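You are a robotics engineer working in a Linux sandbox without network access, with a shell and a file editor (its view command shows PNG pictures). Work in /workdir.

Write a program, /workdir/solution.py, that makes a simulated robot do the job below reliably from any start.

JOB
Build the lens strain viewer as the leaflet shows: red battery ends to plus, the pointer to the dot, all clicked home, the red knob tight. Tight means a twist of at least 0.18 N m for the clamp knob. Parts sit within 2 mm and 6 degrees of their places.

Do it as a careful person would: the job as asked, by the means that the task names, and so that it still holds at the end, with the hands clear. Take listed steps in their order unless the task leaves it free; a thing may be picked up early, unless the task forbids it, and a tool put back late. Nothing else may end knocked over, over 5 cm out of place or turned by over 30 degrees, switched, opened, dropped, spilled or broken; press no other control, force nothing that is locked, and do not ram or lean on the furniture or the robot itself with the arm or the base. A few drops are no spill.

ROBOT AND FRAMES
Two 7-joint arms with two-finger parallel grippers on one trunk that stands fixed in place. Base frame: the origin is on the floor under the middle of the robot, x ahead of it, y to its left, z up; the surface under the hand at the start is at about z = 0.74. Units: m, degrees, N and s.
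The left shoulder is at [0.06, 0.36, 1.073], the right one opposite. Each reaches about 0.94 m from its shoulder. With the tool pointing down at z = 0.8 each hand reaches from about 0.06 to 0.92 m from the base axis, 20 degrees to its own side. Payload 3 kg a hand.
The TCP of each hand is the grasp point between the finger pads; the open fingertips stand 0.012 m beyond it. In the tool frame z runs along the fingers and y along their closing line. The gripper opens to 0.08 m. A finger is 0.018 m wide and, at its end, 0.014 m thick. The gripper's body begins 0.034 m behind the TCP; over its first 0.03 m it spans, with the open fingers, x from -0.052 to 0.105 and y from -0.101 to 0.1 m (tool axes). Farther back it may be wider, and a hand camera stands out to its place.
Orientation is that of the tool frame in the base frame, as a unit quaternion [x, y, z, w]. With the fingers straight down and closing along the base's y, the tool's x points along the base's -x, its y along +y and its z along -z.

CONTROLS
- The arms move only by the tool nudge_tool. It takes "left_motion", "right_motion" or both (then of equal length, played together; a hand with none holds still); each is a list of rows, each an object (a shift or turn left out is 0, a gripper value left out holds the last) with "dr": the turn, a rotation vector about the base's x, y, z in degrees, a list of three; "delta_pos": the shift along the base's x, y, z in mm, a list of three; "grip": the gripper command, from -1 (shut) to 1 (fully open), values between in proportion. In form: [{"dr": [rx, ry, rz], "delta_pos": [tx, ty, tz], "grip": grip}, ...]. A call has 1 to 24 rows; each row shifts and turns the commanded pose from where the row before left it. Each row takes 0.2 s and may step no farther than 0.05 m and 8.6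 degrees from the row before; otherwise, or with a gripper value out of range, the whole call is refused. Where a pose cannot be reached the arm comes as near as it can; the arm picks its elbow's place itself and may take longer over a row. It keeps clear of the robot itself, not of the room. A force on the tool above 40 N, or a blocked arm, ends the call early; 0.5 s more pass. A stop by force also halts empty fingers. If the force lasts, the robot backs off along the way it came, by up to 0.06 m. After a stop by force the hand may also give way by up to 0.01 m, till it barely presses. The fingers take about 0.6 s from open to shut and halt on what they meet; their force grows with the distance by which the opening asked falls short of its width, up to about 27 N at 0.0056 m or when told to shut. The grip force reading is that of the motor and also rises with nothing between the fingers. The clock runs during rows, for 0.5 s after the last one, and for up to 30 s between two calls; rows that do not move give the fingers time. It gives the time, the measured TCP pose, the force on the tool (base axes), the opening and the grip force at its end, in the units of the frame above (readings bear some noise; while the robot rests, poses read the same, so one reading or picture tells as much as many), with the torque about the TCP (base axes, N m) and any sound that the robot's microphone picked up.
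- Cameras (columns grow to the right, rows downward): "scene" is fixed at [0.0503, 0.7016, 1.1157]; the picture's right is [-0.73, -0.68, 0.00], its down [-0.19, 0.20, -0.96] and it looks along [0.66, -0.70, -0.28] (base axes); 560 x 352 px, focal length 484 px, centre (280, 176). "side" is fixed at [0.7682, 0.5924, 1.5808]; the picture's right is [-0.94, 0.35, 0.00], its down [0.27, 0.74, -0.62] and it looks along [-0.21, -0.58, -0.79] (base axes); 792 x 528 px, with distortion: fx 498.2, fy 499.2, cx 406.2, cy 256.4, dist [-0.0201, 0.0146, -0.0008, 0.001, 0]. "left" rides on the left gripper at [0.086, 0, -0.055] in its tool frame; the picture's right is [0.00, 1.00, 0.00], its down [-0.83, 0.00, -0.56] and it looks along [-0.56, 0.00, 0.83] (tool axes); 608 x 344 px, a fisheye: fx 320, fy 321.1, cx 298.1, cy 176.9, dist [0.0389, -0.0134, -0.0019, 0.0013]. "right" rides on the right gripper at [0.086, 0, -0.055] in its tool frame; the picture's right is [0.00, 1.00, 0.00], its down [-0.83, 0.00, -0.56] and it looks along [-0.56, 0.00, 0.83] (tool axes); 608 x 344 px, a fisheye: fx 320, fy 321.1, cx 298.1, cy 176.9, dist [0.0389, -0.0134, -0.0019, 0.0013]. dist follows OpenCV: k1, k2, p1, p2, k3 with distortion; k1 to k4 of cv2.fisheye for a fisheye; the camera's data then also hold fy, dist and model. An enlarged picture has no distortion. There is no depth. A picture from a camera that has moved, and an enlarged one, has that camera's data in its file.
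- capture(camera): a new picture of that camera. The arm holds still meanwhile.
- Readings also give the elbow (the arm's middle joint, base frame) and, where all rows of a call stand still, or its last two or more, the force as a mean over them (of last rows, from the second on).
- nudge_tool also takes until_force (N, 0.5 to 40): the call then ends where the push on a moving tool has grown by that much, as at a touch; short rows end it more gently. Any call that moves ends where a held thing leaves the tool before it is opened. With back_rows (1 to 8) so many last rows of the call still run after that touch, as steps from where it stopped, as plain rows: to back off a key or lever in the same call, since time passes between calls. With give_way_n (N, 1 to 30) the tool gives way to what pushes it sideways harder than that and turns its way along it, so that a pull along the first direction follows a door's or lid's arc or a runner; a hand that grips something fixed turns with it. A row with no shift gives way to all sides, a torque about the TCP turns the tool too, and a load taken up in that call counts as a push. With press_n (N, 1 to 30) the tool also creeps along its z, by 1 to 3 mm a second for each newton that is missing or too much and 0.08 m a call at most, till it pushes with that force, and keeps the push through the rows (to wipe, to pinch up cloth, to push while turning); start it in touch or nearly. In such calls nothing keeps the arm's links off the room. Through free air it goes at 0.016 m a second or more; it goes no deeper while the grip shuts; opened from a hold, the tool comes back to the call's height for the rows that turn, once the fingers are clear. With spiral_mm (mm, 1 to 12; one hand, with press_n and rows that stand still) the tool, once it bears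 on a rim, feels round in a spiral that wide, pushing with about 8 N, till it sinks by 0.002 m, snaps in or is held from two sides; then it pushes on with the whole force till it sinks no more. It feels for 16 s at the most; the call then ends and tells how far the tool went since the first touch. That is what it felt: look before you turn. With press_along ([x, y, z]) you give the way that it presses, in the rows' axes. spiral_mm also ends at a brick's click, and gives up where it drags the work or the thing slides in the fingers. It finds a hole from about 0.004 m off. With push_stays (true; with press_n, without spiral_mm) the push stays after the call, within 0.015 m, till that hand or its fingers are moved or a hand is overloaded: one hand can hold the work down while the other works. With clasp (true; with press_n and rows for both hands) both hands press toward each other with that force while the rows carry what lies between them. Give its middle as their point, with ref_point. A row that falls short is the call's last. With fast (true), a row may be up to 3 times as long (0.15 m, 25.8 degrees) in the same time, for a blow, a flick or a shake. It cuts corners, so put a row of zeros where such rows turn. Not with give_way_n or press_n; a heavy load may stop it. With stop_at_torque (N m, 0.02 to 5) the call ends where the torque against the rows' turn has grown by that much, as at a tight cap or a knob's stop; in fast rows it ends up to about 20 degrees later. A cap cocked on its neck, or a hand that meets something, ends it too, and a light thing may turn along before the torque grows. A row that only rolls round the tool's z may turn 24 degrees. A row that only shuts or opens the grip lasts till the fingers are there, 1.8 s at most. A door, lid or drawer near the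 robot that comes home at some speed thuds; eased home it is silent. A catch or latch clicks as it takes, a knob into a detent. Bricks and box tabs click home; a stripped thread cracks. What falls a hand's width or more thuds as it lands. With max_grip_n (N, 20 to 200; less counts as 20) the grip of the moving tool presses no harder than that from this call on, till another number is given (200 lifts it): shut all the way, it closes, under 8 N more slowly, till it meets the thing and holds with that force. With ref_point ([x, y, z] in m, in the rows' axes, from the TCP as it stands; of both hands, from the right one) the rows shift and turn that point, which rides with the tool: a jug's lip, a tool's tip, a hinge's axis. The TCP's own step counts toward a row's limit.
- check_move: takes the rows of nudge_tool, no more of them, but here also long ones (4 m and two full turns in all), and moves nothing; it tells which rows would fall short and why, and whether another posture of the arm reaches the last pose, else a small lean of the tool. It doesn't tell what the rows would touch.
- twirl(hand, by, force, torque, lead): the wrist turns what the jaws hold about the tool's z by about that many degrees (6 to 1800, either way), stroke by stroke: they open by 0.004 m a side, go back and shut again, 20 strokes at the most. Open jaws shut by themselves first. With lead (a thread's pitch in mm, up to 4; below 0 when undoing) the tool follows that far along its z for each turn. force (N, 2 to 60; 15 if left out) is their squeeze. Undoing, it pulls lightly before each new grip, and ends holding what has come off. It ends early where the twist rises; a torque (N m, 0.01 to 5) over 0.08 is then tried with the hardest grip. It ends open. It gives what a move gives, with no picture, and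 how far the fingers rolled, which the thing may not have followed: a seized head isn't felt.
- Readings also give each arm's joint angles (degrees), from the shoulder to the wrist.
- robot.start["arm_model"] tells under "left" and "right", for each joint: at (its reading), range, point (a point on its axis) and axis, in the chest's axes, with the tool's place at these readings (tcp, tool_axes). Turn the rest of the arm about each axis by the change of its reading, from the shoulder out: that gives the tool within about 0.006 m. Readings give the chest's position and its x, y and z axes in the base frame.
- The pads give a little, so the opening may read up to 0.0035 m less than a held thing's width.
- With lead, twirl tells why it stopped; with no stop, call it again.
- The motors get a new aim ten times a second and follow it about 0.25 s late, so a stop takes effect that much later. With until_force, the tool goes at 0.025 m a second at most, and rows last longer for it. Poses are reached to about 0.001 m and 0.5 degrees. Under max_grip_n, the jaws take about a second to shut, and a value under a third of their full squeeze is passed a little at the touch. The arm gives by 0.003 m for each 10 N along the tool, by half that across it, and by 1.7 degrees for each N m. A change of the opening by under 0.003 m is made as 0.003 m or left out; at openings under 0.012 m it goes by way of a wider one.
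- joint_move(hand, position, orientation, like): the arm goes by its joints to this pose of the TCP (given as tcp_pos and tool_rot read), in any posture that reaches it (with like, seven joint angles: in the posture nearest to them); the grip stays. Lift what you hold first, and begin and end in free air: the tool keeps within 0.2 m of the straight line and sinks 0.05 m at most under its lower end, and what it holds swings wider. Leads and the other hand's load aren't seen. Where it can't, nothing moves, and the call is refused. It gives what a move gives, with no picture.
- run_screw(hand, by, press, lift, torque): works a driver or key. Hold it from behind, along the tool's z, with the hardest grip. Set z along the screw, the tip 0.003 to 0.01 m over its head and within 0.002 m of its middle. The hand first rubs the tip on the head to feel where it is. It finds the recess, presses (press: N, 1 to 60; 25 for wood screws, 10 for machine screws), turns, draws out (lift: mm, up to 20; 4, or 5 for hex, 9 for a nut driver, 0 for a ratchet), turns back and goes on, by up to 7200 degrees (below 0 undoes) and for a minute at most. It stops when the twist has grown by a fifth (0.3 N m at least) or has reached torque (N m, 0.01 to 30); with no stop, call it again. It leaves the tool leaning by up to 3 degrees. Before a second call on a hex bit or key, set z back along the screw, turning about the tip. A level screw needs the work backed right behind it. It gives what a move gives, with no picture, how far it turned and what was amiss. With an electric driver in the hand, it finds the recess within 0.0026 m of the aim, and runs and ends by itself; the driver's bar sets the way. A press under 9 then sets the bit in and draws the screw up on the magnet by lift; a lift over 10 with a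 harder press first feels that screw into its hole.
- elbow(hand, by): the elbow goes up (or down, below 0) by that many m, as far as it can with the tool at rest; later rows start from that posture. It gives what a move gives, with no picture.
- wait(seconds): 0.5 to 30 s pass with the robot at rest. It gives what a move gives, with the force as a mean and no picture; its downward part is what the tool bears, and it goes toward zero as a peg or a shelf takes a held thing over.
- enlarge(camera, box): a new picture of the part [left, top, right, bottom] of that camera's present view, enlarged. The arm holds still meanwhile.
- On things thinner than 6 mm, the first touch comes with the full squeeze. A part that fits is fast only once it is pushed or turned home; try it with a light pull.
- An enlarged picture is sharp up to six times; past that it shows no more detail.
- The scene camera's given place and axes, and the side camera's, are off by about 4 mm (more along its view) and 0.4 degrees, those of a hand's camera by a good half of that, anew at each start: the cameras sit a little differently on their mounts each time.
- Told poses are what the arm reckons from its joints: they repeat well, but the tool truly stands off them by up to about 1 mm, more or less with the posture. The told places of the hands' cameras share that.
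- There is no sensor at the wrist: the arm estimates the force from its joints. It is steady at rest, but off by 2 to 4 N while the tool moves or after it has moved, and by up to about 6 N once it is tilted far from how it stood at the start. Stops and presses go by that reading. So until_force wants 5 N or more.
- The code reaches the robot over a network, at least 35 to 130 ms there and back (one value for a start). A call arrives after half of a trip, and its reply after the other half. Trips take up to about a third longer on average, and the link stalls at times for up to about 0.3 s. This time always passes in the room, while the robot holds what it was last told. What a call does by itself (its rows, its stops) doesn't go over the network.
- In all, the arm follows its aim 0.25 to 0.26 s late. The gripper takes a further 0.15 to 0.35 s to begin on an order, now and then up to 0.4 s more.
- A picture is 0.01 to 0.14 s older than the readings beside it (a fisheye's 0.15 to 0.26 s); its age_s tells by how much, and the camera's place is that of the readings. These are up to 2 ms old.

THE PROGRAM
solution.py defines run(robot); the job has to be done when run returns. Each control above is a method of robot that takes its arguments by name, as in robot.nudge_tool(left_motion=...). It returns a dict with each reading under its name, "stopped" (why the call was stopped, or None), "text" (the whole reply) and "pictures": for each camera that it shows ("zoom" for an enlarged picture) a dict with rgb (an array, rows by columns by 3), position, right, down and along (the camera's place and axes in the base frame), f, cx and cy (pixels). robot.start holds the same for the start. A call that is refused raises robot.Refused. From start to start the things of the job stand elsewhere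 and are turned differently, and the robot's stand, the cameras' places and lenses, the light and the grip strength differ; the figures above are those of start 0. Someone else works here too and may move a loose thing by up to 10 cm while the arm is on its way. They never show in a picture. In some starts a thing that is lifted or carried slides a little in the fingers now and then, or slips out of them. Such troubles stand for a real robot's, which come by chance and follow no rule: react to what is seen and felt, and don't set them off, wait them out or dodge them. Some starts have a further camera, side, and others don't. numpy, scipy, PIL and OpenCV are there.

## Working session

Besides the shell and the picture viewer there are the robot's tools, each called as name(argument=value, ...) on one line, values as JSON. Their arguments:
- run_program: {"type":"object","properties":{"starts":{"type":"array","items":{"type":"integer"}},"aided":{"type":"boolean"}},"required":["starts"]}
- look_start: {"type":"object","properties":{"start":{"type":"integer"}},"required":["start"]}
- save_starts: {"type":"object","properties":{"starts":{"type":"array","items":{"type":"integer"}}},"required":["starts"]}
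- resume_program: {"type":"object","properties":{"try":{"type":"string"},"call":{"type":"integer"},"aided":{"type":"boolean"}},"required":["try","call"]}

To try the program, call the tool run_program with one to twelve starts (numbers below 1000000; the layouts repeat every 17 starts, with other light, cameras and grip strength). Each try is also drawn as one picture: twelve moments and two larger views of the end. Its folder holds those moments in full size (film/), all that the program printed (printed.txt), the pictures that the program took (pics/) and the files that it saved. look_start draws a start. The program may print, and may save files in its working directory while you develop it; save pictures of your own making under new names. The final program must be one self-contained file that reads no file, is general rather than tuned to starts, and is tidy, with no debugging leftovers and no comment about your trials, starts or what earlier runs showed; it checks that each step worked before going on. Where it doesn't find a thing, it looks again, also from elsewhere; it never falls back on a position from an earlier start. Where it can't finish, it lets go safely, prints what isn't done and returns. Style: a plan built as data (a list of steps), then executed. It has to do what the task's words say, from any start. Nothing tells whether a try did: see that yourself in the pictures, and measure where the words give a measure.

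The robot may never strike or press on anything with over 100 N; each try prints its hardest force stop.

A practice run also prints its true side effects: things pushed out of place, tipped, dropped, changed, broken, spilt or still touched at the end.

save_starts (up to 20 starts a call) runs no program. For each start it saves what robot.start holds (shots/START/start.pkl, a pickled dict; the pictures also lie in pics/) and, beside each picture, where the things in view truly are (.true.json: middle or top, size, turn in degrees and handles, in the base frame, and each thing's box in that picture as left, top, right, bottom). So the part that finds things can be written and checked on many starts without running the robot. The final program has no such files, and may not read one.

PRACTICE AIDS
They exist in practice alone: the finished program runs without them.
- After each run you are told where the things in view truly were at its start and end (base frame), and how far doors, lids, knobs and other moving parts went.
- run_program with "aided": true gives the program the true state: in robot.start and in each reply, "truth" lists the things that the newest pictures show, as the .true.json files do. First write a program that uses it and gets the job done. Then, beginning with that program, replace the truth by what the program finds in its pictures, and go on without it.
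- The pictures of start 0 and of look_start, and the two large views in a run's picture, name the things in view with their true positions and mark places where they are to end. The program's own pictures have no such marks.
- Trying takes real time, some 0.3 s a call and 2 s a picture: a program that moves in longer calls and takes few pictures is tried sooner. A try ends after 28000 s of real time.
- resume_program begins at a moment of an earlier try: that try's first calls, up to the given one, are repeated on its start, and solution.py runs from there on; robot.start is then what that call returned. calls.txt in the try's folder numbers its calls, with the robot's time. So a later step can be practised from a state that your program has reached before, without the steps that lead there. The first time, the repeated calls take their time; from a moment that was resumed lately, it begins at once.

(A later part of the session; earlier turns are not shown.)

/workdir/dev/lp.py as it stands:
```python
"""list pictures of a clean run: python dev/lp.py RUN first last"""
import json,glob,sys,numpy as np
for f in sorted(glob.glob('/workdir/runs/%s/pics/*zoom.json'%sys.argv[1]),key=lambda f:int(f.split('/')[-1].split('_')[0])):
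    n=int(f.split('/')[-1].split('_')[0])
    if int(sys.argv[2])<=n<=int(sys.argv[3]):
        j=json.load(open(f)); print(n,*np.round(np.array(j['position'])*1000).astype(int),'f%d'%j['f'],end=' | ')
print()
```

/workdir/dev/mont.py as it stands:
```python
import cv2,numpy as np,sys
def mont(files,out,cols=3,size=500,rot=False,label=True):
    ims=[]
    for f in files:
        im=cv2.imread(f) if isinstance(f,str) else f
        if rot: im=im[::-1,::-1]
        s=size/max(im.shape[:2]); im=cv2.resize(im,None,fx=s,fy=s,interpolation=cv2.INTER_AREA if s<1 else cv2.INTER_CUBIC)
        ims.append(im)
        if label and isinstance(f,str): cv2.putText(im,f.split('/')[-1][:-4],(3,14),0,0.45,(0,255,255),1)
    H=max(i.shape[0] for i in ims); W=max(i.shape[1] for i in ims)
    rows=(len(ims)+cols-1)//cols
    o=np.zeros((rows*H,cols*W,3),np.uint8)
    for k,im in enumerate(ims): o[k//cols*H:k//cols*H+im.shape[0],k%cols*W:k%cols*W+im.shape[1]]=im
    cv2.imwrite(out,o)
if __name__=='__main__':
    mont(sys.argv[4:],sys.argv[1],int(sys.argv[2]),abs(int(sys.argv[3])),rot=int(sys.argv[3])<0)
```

View /tmp/m.png

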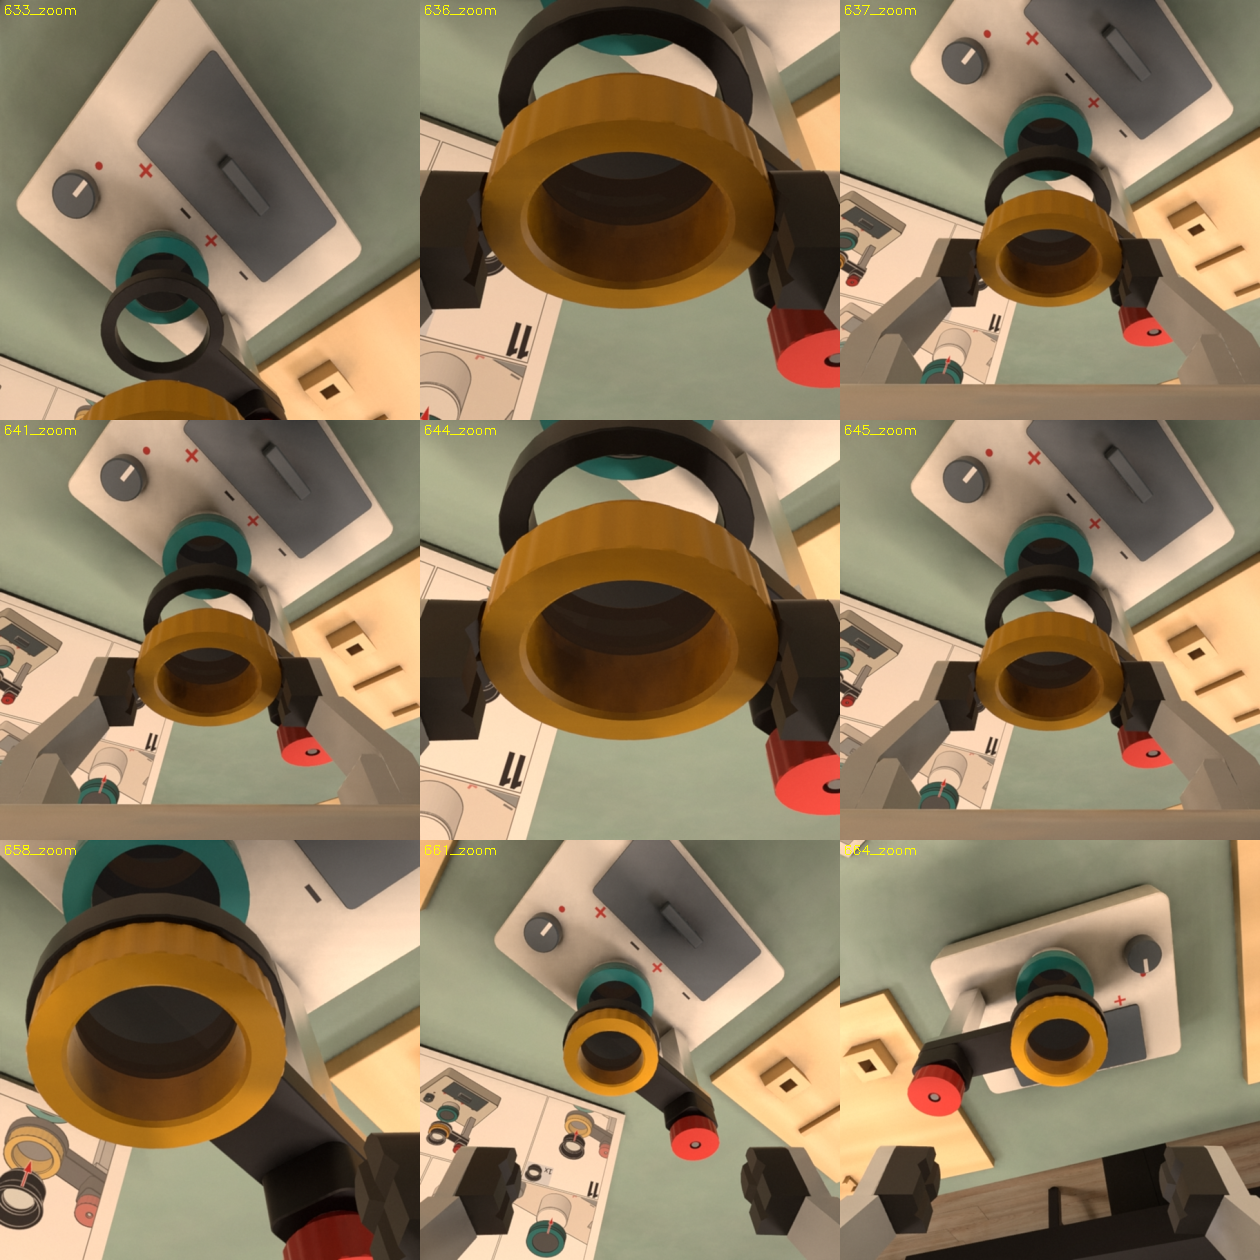

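run_program(starts=[242,243,244,245,246])

```text
start 242: the program ran to its end; ended at 1021 s after 617 calls; force stops 0; side effects: none; picture: runs/059_start242/film.png
truly, at the start (base frame, m): diffuser cup middle [0.491, -0.305, 0.766], turned 104.0 degrees; teal filter ring middle [0.474, -0.387, 0.757], turned 112.0 degrees; filter arm middle [0.626, 0.254, 0.771], turned -86.0 degrees; yellow filter ring middle [0.472, -0.21, 0.756], turned 108.0 degrees; eyepiece middle [0.649, -0.453, 0.766], turned 77.0 degrees; battery middle [0.518, 0.325, 0.759], turned -168.0 degrees; battery middle [0.516, 0.271, 0.759], turned -151.0 degrees; battery cover middle [0.513, 0.11, 0.761], turned -156.0 degrees; lamp module middle [0.61, -0.381, 0.763], turned 51.0 degrees; square column middle [0.63, 0.132, 0.821], turned -86.0 degrees; clamp knob middle [0.705, -0.256, 0.759], turned 59.0 degrees; dimmer knob middle [0.705, -0.186, 0.752], turned -3.0 degrees; right strain viewer parts board middle [0.605, -0.333, 0.75], turned -91.0 degrees; left strain viewer parts board middle [0.554, 0.207, 0.755], turned -86.0 degrees; viewer housing middle [0.629, -0.045, 0.764], turned -90.0 degrees
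truly, at the end (base frame, m): diffuser cup middle [0.659, -0.044, 0.792], turned 107.0 degrees; teal filter ring middle [0.659, -0.044, 0.804], turned 160.0 degrees; filter arm middle [0.659, -0.017, 0.87], turned -90.0 degrees; yellow filter ring middle [0.658, -0.044, 0.87], turned 2.0 degrees; eyepiece middle [0.658, -0.044, 0.886], turned 77.0 degrees; battery middle [0.591, -0.015, 0.767], turned -90.0 degrees; battery middle [0.591, -0.073, 0.767], turned -90.0 degrees; battery cover middle [0.591, -0.044, 0.783], turned 90.0 degrees; lamp module middle [0.659, -0.044, 0.79], turned 90.0 degrees; square column middle [0.659, 0.024, 0.829], turned 0.0 degrees; clamp knob middle [0.659, 0.024, 0.89], turned 60.0 degrees; dimmer knob middle [0.661, -0.11, 0.786], turned -90.0 degrees
battery 1: built in
battery 2: built in
cover: built in
dimmer knob: built in
lamp: built in
diffuser cup: built in
teal ring: built in
column: built in
filter arm: built in
clamp knob: built in
yellow ring: built in
eyepiece: built in

start 243: the program ran to its end; ended at 1089 s after 607 calls; force stops 0; side effects: none; picture: runs/059_start243/film.png
truly, at the start (base frame, m): diffuser cup middle [0.637, -0.341, 0.766], turned 43.0 degrees; teal filter ring middle [0.482, -0.317, 0.758], turned 75.0 degrees; filter arm middle [0.602, 0.416, 0.771], turned -85.0 degrees; yellow filter ring middle [0.669, -0.214, 0.761], turned -155.0 degrees; eyepiece middle [0.535, -0.221, 0.766], turned 80.0 degrees; battery middle [0.509, 0.149, 0.747], turned 37.0 degrees; battery middle [0.362, 0.401, 0.747], turned -139.0 degrees; battery cover middle [0.529, 0.314, 0.761], turned -91.0 degrees; lamp module middle [0.527, -0.11, 0.763], turned -58.0 degrees;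 square column middle [0.608, 0.294, 0.821], turned -85.0 degrees; clamp knob middle [0.462, -0.155, 0.759], turned 92.0 degrees; dimmer knob middle [0.433, -0.112, 0.752], turned 83.0 degrees; right strain viewer parts board middle [0.567, -0.219, 0.75], turned -96.0 degrees; left strain viewer parts board middle [0.531, 0.368, 0.755], turned -85.0 degrees; viewer housing middle [0.579, 0.055, 0.764], turned -90.0 degrees; strain viewer leaflet middle [0.836, -0.067, 0.873], turned -95.0 degrees
truly, at the end (base frame, m): diffuser cup middle [0.609, 0.056, 0.792], turned 40.0 degrees; teal filter ring middle [0.609, 0.055, 0.804], turned 74.0 degrees; filter arm middle [0.608, 0.083, 0.87], turned -90.0 degrees; yellow filter ring middle [0.608, 0.056, 0.87], turned -141.0 degrees; eyepiece middle [0.608, 0.056, 0.886], turned 85.0 degrees; battery middle [0.54, 0.084, 0.767], turned -89.0 degrees; battery middle [0.541, 0.026, 0.767], turned -90.0 degrees; battery cover middle [0.54, 0.055, 0.783], turned -90.0 degrees; lamp module middle [0.608, 0.056, 0.79], turned -90.0 degrees; square column middle [0.608, 0.123, 0.829], turned 0.0 degrees; clamp knob middle [0.608, 0.123, 0.89], turned 75.0 degrees; dimmer knob middle [0.611, -0.01, 0.786], turned -89.0 degrees
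battery 1: built in
battery 2: built in
cover: it is no longer where it was
cover: built in
dimmer knob: built in
lamp: built in
diffuser cup: built in
teal ring: built in
column: built in
filter arm: built in
clamp knob: built in
yellow ring: built in
eyepiece: built in

start 244: the program ran to its end; ended at 1309 s after 766 calls; force stops 0; side effects: none; picture: runs/059_start244/film.png
truly, at the start (base frame, m): diffuser cup middle [0.524, -0.21, 0.766], turned -120.0 degrees; teal filter ring middle [0.491, -0.329, 0.758], turned 85.0 degrees; filter arm middle [0.657, 0.412, 0.771], turned -83.0 degrees; yellow filter ring middle [0.713, -0.174, 0.757], turned -49.0 degrees; eyepiece middle [0.6, -0.32, 0.766], turned -87.0 degrees; battery middle [0.54, 0.376, 0.759], turned 133.0 degrees; battery middle [0.79, 0.368, 0.747], turned -48.0 degrees; battery cover middle [0.514, 0.236, 0.761], turned 172.0 degrees; lamp module middle [0.514, -0.122, 0.762], turned -93.0 degrees; square column middle [0.667, 0.29, 0.821], turned -83.0 degrees; clamp knob middle [0.64, -0.256, 0.759], turned -125.0 degrees; dimmer knob middle [0.59, -0.084, 0.752], turned -3.0 degrees; right strain viewer parts board middle [0.575, -0.226, 0.75], turned -93.0 degrees; viewer housing middle [0.629, 0.055, 0.764], turned -90.0 degrees; left strain viewer parts board middle [0.588, 0.361, 0.755], turned -83.0 degrees; strain viewer leaflet middle [0.919, 0.011, 0.873], turned -97.0 degrees
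truly, at the end (base frame, m): diffuser cup middle [0.659, 0.048, 0.792], turned -114.0 degrees; teal filter ring middle [0.659, 0.047, 0.804], turned 82.0 degrees; filter arm middle [0.66, 0.075, 0.87], turned -91.0 degrees; yellow filter ring middle [0.659, 0.047, 0.87], turned 0.0 degrees; eyepiece middle [0.659, 0.047, 0.886], turned -87.0 degrees; battery middle [0.59, 0.02, 0.767], turned -92.0 degrees; battery middle [0.591, 0.077, 0.766], turned -91.0 degrees; battery cover middle [0.591, 0.049, 0.783], turned 89.0 degrees; lamp module middle [0.659, 0.048, 0.79], turned 89.0 degrees; square column middle [0.66, 0.115, 0.829], turned -1.0 degrees; clamp knob middle [0.66, 0.115, 0.89], turned -126.0 degrees; dimmer knob middle [0.659, -0.019, 0.786], turned -92.0 degrees
battery 1: built in
battery 2: built in
cover: built in
dimmer knob: built in
lamp: the hand can't bring it home with this grip
lamp: the housing did not stay in its place
lamp: built in
diffuser cup: built in
teal ring: built in
column: built in
filter arm: built in
clamp knob: built in
yellow ring: built in
eyepiece: built in

start 245: the program ran to its end; ended at 1030 s after 578 calls; force stops 0; side effects: none; picture: runs/059_start245/film.png
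truly, at the start (base frame, m): diffuser cup middle [0.492, -0.413, 0.761], turned -90.0 degrees; teal filter ring middle [0.581, -0.393, 0.758], turned 117.0 degrees; filter arm middle [0.615, 0.323, 0.771], turned -95.0 degrees; yellow filter ring middle [0.567, -0.309, 0.761], turned 123.0 degrees; eyepiece middle [0.662, -0.388, 0.766], turned 97.0 degrees; battery middle [0.442, 0.17, 0.759], turned 34.0 degrees; battery middle [0.69, 0.249, 0.747], turned -98.0 degrees; battery cover middle [0.521, 0.297, 0.761], turned 110.0 degrees; lamp module middle [0.41, -0.154, 0.751], turned 137.0 degrees; square column middle [0.6, 0.202, 0.821], turned -95.0 degrees; clamp knob middle [0.528, -0.215, 0.759], turned -147.0 degrees; dimmer knob middle [0.677, -0.259, 0.76], turned 134.0 degrees; right strain viewer parts board middle [0.57, -0.27, 0.75], turned -88.0 degrees; left strain viewer parts board middle [0.537, 0.287, 0.755], turned -95.0 degrees; strain viewer leaflet middle [0.885, 0.078, 0.873], turned -97.0 degrees; viewer housing middle [0.579, 0.005, 0.764], turned -90.0 degrees
truly, at the end (base frame, m): diffuser cup middle [0.609, 0.005, 0.792], turned -137.0 degrees; teal filter ring middle [0.609, 0.005, 0.804], turned 111.0 degrees; filter arm middle [0.609, 0.032, 0.87], turned -90.0 degrees; yellow filter ring middle [0.609, 0.005, 0.87], turned 126.0 degrees; eyepiece middle [0.609, 0.005, 0.886], turned 96.0 degrees; battery middle [0.541, -0.024, 0.767], turned -90.0 degrees; battery middle [0.541, 0.034, 0.767], turned -90.0 degrees; battery cover middle [0.541, 0.005, 0.783], turned 90.0 degrees; lamp module middle [0.609, 0.005, 0.79], turned 90.0 degrees; square column middle [0.609, 0.073, 0.829], turned -90.0 degrees; clamp knob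 middle [0.609, 0.073, 0.89], turned -131.0 degrees; dimmer knob middle [0.611, -0.061, 0.786], turned -91.0 degrees
battery 1: built in
battery 2: built in
cover: built in
dimmer knob: built in
lamp: built in
diffuser cup: built in
teal ring: built in
column: built in
filter arm: built in
clamp knob: built in
yellow ring: built in
eyepiece: built in

start 246: the program ran to its end; ended at 1079 s after 634 calls; force stops 0; side effects: none; picture: runs/059_start246/film.png
truly, at the start (base frame, m): diffuser cup middle [0.5, -0.228, 0.766], turned -151.0 degrees; teal filter ring middle [0.678, -0.387, 0.758], turned 148.0 degrees; filter arm middle [0.654, 0.303, 0.771], turned -90.0 degrees; yellow filter ring middle [0.496, -0.342, 0.761], turned 0.0 degrees; eyepiece middle [0.593, -0.37, 0.766], turned 167.0 degrees; battery middle [0.517, 0.164, 0.759], turned -41.0 degrees; battery middle [0.596, 0.18, 0.759], turned -66.0 degrees; battery cover middle [0.563, 0.311, 0.761], turned -90.0 degrees; lamp module middle [0.771, -0.21, 0.751], turned -159.0 degrees; square column middle [0.649, 0.181, 0.821], turned -90.0 degrees; clamp knob middle [0.602, -0.265, 0.759], turned -118.0 degrees; dimmer knob middle [0.668, -0.254, 0.76], turned -24.0 degrees; right strain viewer parts board middle [0.595, -0.279, 0.75], turned -93.0 degrees; left strain viewer parts board middle [0.579, 0.261, 0.755], turned -90.0 degrees; viewer housing middle [0.629, 0.005, 0.764], turned -90.0 degrees
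truly, at the end (base frame, m): diffuser cup middle [0.659, 0.005, 0.792], turned -151.0 degrees; teal filter ring middle [0.659, 0.006, 0.804], turned 148.0 degrees; filter arm middle [0.659, 0.033, 0.87], turned -90.0 degrees; yellow filter ring middle [0.659, 0.006, 0.87], turned 5.0 degrees; eyepiece middle [0.659, 0.005, 0.886], turned 169.0 degrees; battery middle [0.591, -0.023, 0.766], turned -90.0 degrees; battery middle [0.591, 0.035, 0.766], turned -90.0 degrees; battery cover middle [0.591, 0.006, 0.783], turned -90.0 degrees; lamp module middle [0.659, 0.005, 0.79], turned 90.0 degrees; square column middle [0.659, 0.074, 0.829], turned 0.0 degrees; clamp knob middle [0.659, 0.074, 0.89], turned -124.0 degrees; dimmer knob middle [0.661, -0.06, 0.786], turned -90.0 degrees
battery 1: built in
battery 2: built in
cover: built in
dimmer knob: built in
lamp: built in
diffuser cup: built in
teal ring: built in
column: built in
filter arm: built in
clamp knob: built in
yellow ring: built in
eyepiece: built in
```

```bash
cd /workdir && cmp solution.py dev/old/solution_057.py && echo same; python dev/lp.py 059_start244 330 560 | fold -w 220; grep -h -v "built in" runs/05[789]_start*/printed.txt | cut -c1-110 | sort | uniq -c; echo; grep -c "built in" runs/05[789]_start*/printed.txt | tr '\n' ' '; echo; grep -n -E "^(import|from)|open\(|truth|pickle|imwrite|\.save|sleep" solution.py; grep -n -i -E "#.*(start [0-9]|run [0-9]|trial|debug|todo)" solution.py; grep -n "print(" solution.py; sed -n 1,25p solution.py
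python - <<'E'
import cv2,glob,numpy as np
out=[]
for d in sorted(glob.glob('/workdir/runs/05[789]_start*')):
    im=cv2.imread(sorted(glob.glob(d+'/film/*.png'))[-1]); im=cv2.resize(im,(400,250),interpolation=cv2.INTER_AREA)
    cv2.putText(im,d[-3:],(4,18),0,0.6,(0,0,255),2); out.append(im)
out+= [np.zeros_like(out[0])]*3
cv2.imwrite('/tmp/ends.png',np.vstack([np.hstack(out[i:i+4]) for i in range(0,20,4)]))
E
```

```text
same
330 376 -174 843 f1274 | 336 543 -278 822 f1274 | 340 475 -120 902 f1539 | 354 692 -24 923 f379 | 357 692 -23 875 f1207 | 358 692 -23 875 f385 | 362 692 -24 872 f380 | 365 692 -25 874 f1214 | 366 692 -25 874 f387 | 377 6
90 -26 871 f380 | 380 692 -26 874 f1214 | 383 695 -33 862 f1221 | 384 695 -33 862 f378 | 404 706 -27 845 f1217 | 406 705 -27 855 f362 | 412 417 -25 818 f1150 | 423 368 -56 831 f1269 | 427 508 -116 810 f1271 | 433 436 -4 
880 f1560 | 447 621 -37 905 f317 | 450 620 -37 857 f1217 | 451 620 -37 857 f373 | 460 620 -38 853 f371 | 463 620 -38 856 f1222 | 464 620 -38 856 f376 | 480 619 -34 840 f1222 | 483 620 -34 848 f352 | 495 547 155 876 f1234
 | 498 688 215 855 f1239 | 507 602 39 927 f1550 | 515 699 -21 922 f382 | 518 699 -28 874 f1207 | 519 699 -28 874 f382 | 541 696 -26 890 f1267 | 544 600 -275 918 f1046 | 547 418 -297 888 f1050 | 551 455 -261 869 f1006 | 
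      1 battery 1: the battery 1 slipped from its grip
      2 battery 1: the left arm was stopped: stopped (left hand): the held thing left the tool; the commanded pose is 
      1 battery 2: the left arm was stopped: stopped (left hand): the held thing left the tool; the commanded pose is 
      1 cover: it is no longer where it was
      1 diffuser cup: it is no longer where it was
      1 dimmer knob: the right arm was stopped: stopped in row 9 (right hand): the held thing left the tool; the comma
      1 eyepiece: the right arm was stopped: stopped (right hand): the held thing left the tool; the commanded pose is
      2 lamp: the hand can't bring it home with this grip
      1 lamp: the housing did not stay in its place
      1 while freeing the right hand: there is no free spot

runs/057_start230/printed.txt:12 runs/057_start231/printed.txt:12 runs/057_start232/printed.txt:12 runs/057_start233/printed.txt:12 runs/057_start234/printed.txt:12 runs/057_start235/printed.txt:12 runs/058_start236/printed.txt:12 runs/058_start237/printed.txt:12 runs/058_start238/printed.txt:12 runs/058_start239/printed.txt:12 runs/058_start240/printed.txt:12 runs/058_start241/printed.txt:12 runs/059_start242/printed.txt:12 runs/059_start243/printed.txt:12 runs/059_start244/printed.txt:12 runs/059_start245/printed.txt:12 runs/059_start246/printed.txt:12 
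5:from collections import namedtuple
6:from dataclasses import dataclass
7:from itertools import islice, product
9:import cv2
10:import numpy as np
11:from scipy.optimize import least_squares
12:from scipy.spatial import KDTree
13:from scipy.spatial.transform import Rotation
14:from scipy.stats import theilslopes
1801:                print(f"{step.part}: {trouble}")
1816:                print(f"while freeing the {arm.side} hand: {trouble}")
2070:            print(f"{step.part}: pressed in fully, but no click was heard")
2153:            print("Not done:", ", ".join(left.part for left in PLAN[number:]))
2155:        print(f"{step.part}: built in")
2159:        print(f"The hands are not back at rest: {trouble}")
"""Builds the lens strain viewer with two arms and their hand cameras.

Lengths are in mm and angles in degrees. A pose is a 4 x 4 matrix in the base frame.
"""
from collections import namedtuple
from dataclasses import dataclass
from itertools import islice, product

import cv2
import numpy as np
from scipy.optimize import least_squares
from scipy.spatial import KDTree
from scipy.spatial.transform import Rotation
from scipy.stats import theilslopes

X, Y, Z = np.eye(3)


# ---------------------------------------------------------------- poses

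def unit(v):
    v = np.asarray(v, float)
    return v / (np.linalg.norm(v, axis=-1, keepdims=True) + 1e-12)
```

View /tmp/ends.png

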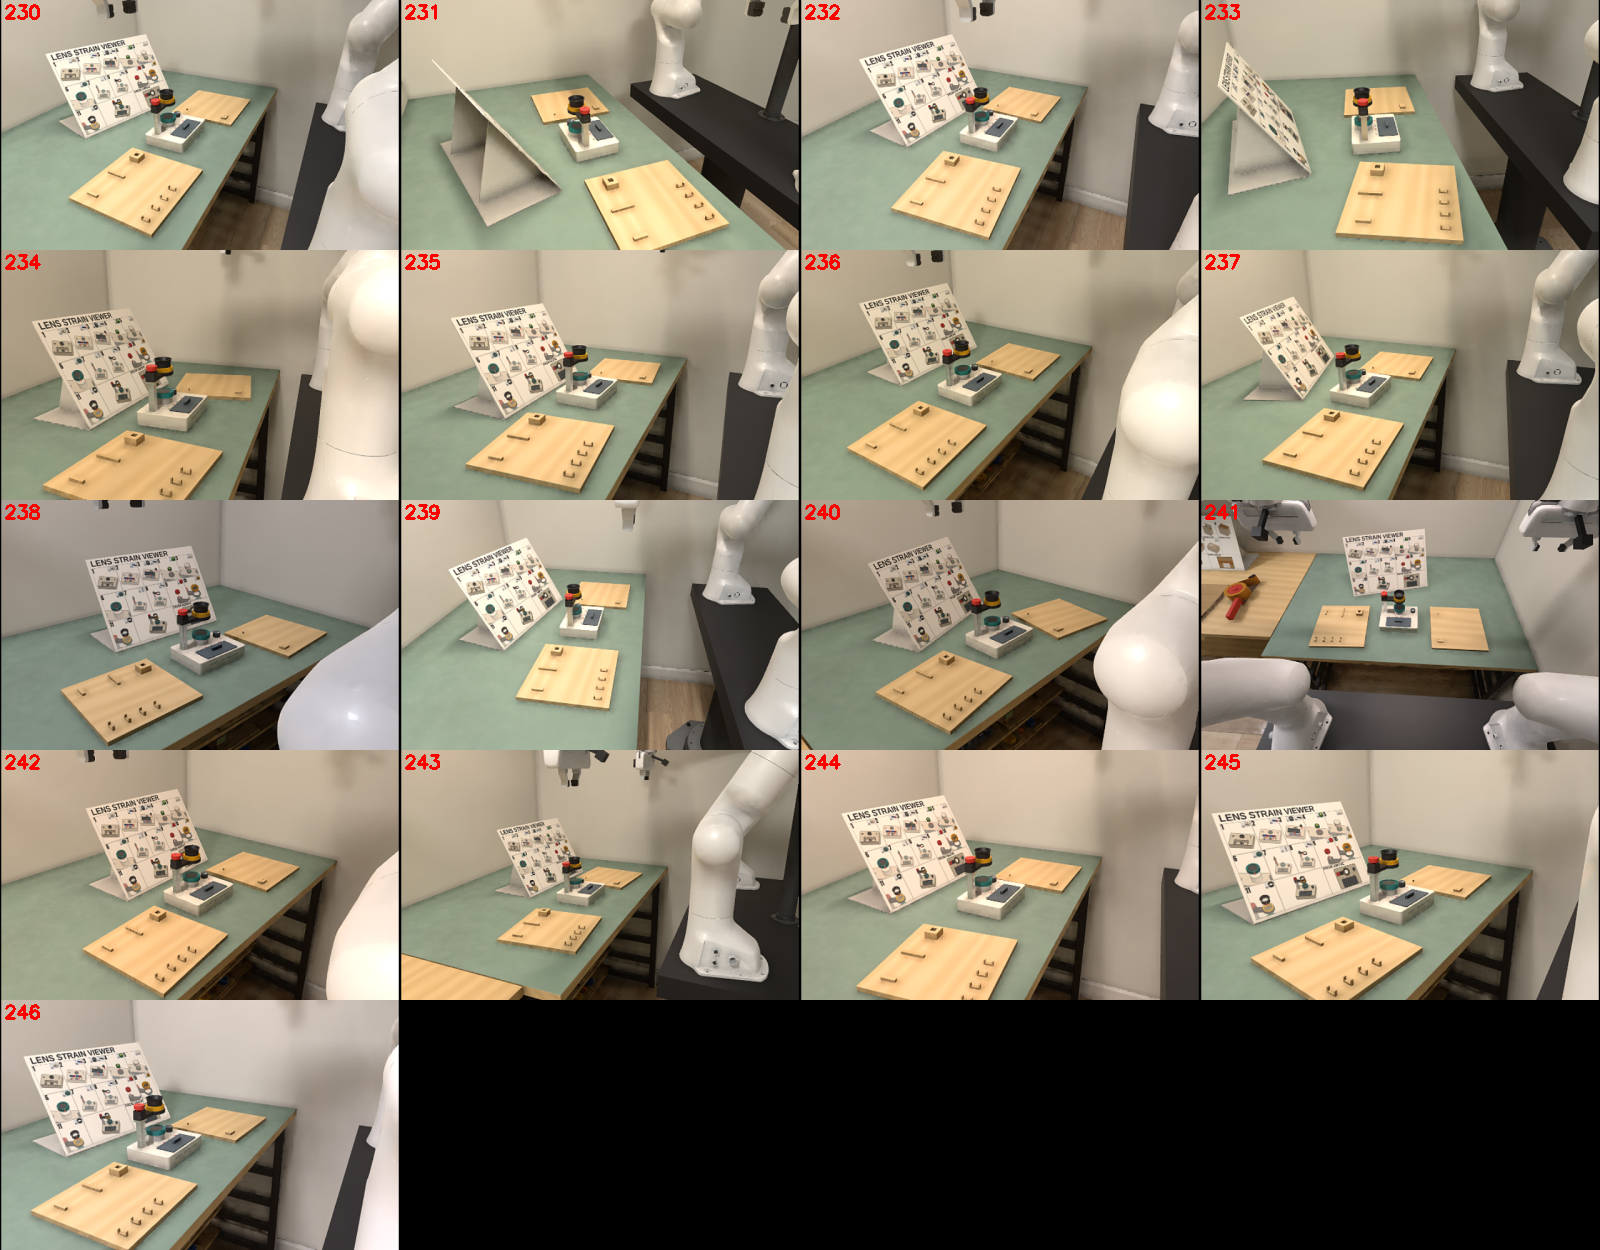

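```bash
cd /workdir && R=runs/059_start244/pics; python dev/mont.py /tmp/m.png 4 330 $R/357_zoom.png $R/365_zoom.png $R/380_zoom.png $R/383_zoom.png $R/404_zoom.png $R/406_zoom.png $R/450_zoom.png $R/463_zoom.png $R/480_zoom.png $R/483_zoom.png $R/518_zoom.png $R/541_zoom.png; cmp solution.py dev/old/solution_057.py && cmp solution.py runs/059_start244/solution.py && echo "final file = tried file"
```

```text
final file = tried file
```

View /tmp/m.png

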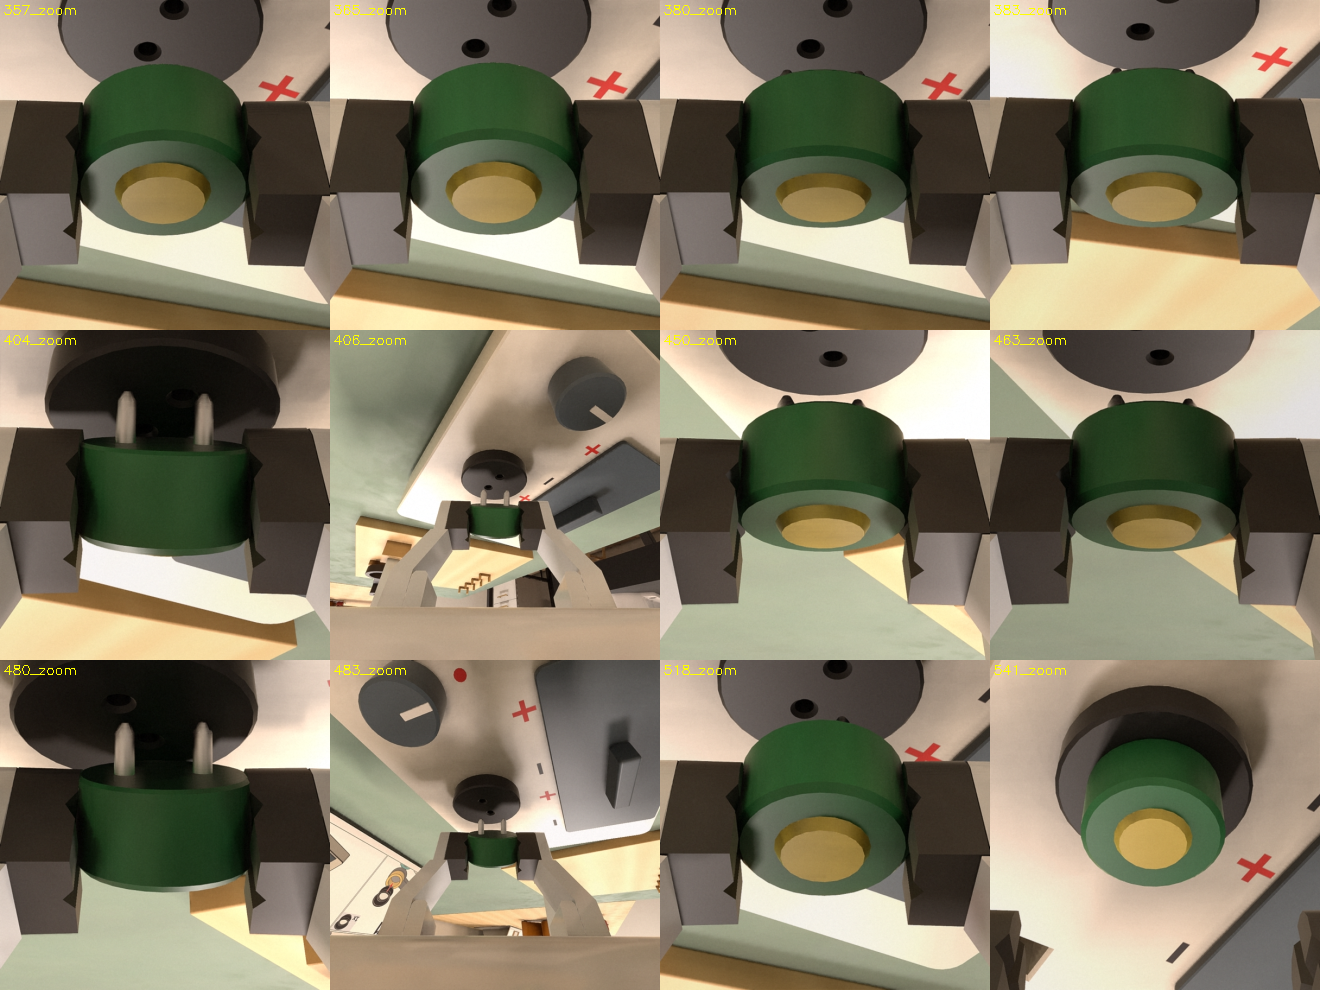

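```bash
cd /workdir; sed -n 200,270p src/j_scout.py; cat src/e_kinds.py; python dev/lp.py 059_start244 270 356 | fold -w 220; echo; python dev/lp.py 057_start233 270 560 | fold -w 220
```

```text
        del room.things[name]
        return None

    def key(self, views, kind, T, bodies):
        """The pose of a loose part, turned as its pointer or its pins lie; None if that can't be told."""
        holders = [self.room.place(name) @ at for name, at in LAMP_HOLDERS.items() if name in self.room.things]
        for holder in holders:
            if kind.shape is LAMP and apart(holder, T)[0] < 4 and angle(T[:3, 2], Z) < 6:
                return frame(T[:3, 3], T[:3, 2], holder[:3, 0])
        return keyed(views, kind, T, bodies) if T[2, 2] > 0.4 else T

    def locate(self, step):
        """Makes sure of a loose part's pose, with ever wider searches; gives close views of it.

        A part that has fallen into its own seat may not stand out by its colour, so that place gets a look of its own.
        """
        name, things = step.part, self.room.things
        for search in (lambda: None, lambda: self.look_about(name), self.survey,
                       lambda: things.update({name: (kind_of(name).shape, self.seat(step))}), lambda: self.survey(-40)):
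            search()
            views = name in things and self.inspect(name)
            if views:
                return views
        raise Lost(f"the {name} is nowhere in sight")


# ---------------------------------------------------------------- what is known of each part beforehand

def facings(count):
    """Poses whose z axes cover the sphere, the upright ones first, each with a level y axis."""
    k = np.arange(count) + 0.5
    tilts, yaws = np.degrees(np.arccos(1 - 2 * k / count)), 137.508 * k
    return [np.eye(4), turn(Y, 180)] + [turn(Z, yaw) @ turn(Y, tilt) for yaw, tilt in zip(yaws, tilts)]


def spun(period, leans, step=8):
    """Poses of a flat or long thing, at any heading."""
    return [turn(Z, yaw) @ lean for lean in leans for yaw in np.arange(0, period, step)]


# The fingers close across a part's z axis, on a point that lies `depth` beyond the TCP.
# A grasp with a price under 20 may build the part in; the others serve only to move it.
Grasp = namedtuple("Grasp", "point width depth price")


def grasps(width, depth, prices):
    """Grasps on the axis, at the heights for which prices are given."""
    return [Grasp((0, 0, height), width, depth, price) for height, price in prices.items()]


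@dataclass
class Kind:
    name: str
    shape: Shape
    poses: list            # how it may lie, for the search in the pictures
    grasps: list
    spin: float = 15       # the turn about z from one closing line to the next
    period: float = 0      # the turn about z after which it fits its seat again; 0 for any
    rests: tuple = (0, 90)  # the tilts of z at which it can be set down, best first
    hollows: tuple = ()    # (x, z, radius) of openings, through which anything may show

    @property
    def round(self):
        return self.spin < 90

    @property
    def colours(self):
        return {solid.colour for solid in self.shape.solids} - {None, "any"}


ANY_WAY = facings(150)
FLAT = [np.eye(4), turn(X, 20), turn(X, -20)]
FALLEN = [turn(Y, 10) @ turn(X, 180), turn(Y, -11) @ turn(X, 90), turn(Y, -11) @ turn(X, -90),
          turn(Y, -25), turn(Y, -50), turn(Y, 25)]
KINDS = {kind.name: kind for kind in (
    Kind("battery", BATTERY, spun(180, [turn(Y, tilt) for tilt in (90, 72, 108, 55, 125)]) + [np.eye(4)],
         grasps(14.5, 7.5, {0: 0, 4: 8, -4: 8, 10: 20, -10: 20, 17: 28, -17: 28}), rests=(90,)),
    Kind("cover", COVER, spun(180, FLAT + [turn(Y, 12), turn(Y, -12)], 6),
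         [Grasp((x, 0, 13.5), 8, 6, abs(x)) for x in (0, -12, 12)], 180, 180, (0,)),
    Kind("dimmer knob", DIMMER, ANY_WAY, grasps(24, 6, {9: 0, 12: 8, 6: 20}), period=360),
    Kind("lamp", LAMP, ANY_WAY, grasps(26, 6, {8: 0, 10.5: 8, 4.5: 20}), period=180),
    Kind("diffuser cup", CUP, ANY_WAY, grasps(46, 6, {16: 0, 21: 8, 9: 20})),
    Kind("teal ring", TEAL, ANY_WAY, grasps(55, 6, {8: 0, 10.5: 8, 4: 20}), hollows=((0, 13, 20), (0, 0, 21))),
    Kind("column", COLUMN, spun(90, [np.eye(4)]) + spun(360, [turn(Y, 88)], 5),
         grasps(10, 6, {107: 0}) + grasps(16, 6, {70: 15}), 90, 90, (90,)),
    Kind("filter arm", ARM, spun(360, FLAT + FALLEN), grasps(25.2, 6, {17: 0}), 180, 360, (0,),
         ((68, 0, 22), (68, 10, 22))),
    Kind("clamp knob", CLAMP, ANY_WAY, grasps(28, 6, {10: 0, 12.5: 8, 7.5: 20})),
    Kind("yellow ring", YELLOW, ANY_WAY, grasps(52, 6, {15.5: 0, 17: 8, 11: 20}), hollows=((0, 19, 18), (0, 0, 18))),
    Kind("eyepiece", EYEPIECE, ANY_WAY, grasps(48, 3, {27.5: 0}) + grasps(44, 6, {14: 20}),
         hollows=((0, 19, 15), (0, 0, 14))))}


def kind_of(name):
    return KINDS[name.rstrip(" 12")]
279 426 -116 784 f1245 | 289 429 -102 888 f1286 | 292 588 -74 888 f1283 | 298 449 -106 852 f1537 | 306 575 -12 916 f347 | 309 574 -11 868 f1242 | 310 574 -11 868 f388 | 323 576 -11 881 f1292 | 330 376 -174 843 f1274 | 33
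6 543 -278 822 f1274 | 340 475 -120 902 f1539 | 354 692 -24 923 f379 | 

280 536 -53 918 f344 | 283 535 -55 869 f1196 | 284 535 -55 869 f380 | 299 535 -53 881 f1262 | 303 341 -250 865 f1245 | 308 449 -404 824 f1242 | 314 403 -293 869 f1452 | 324 607 -31 922 f347 | 327 607 -30 874 f1162 | 328 
607 -30 874 f371 | 338 606 -31 873 f372 | 341 607 -32 875 f1171 | 342 607 -32 875 f377 | 362 607 -34 861 f1174 | 364 605 -34 867 f364 | 367 604 -31 870 f1164 | 368 604 -31 870 f364 | 389 616 -27 856 f1164 | 391 616 -27 8
67 f349 | 406 491 153 877 f1257 | 411 631 213 856 f1258 | 415 533 106 902 f1472 | 423 584 138 922 f341 | 427 584 139 874 f1198 | 428 584 139 874 f380 | 448 585 138 889 f1257 | 455 488 -121 912 f1028 | 458 662 -151 912 f1
030 | 464 585 -47 896 f999 | 480 455 -355 797 f757 | 490 460 -400 896 f1026 | 493 624 -317 926 f1029 | 500 526 -281 920 f1015 | 513 528 -387 789 f772 | 524 630 -282 917 f1027 | 527 504 -415 888 f1027 | 532 466 -341 869 f
983 | 542 546 -6 923 f333 | 545 545 -6 884 f781 | 546 545 -6 884 f412 | 557 545 -5 886 f849 | 560 567 -314 910 f1011 | 
```

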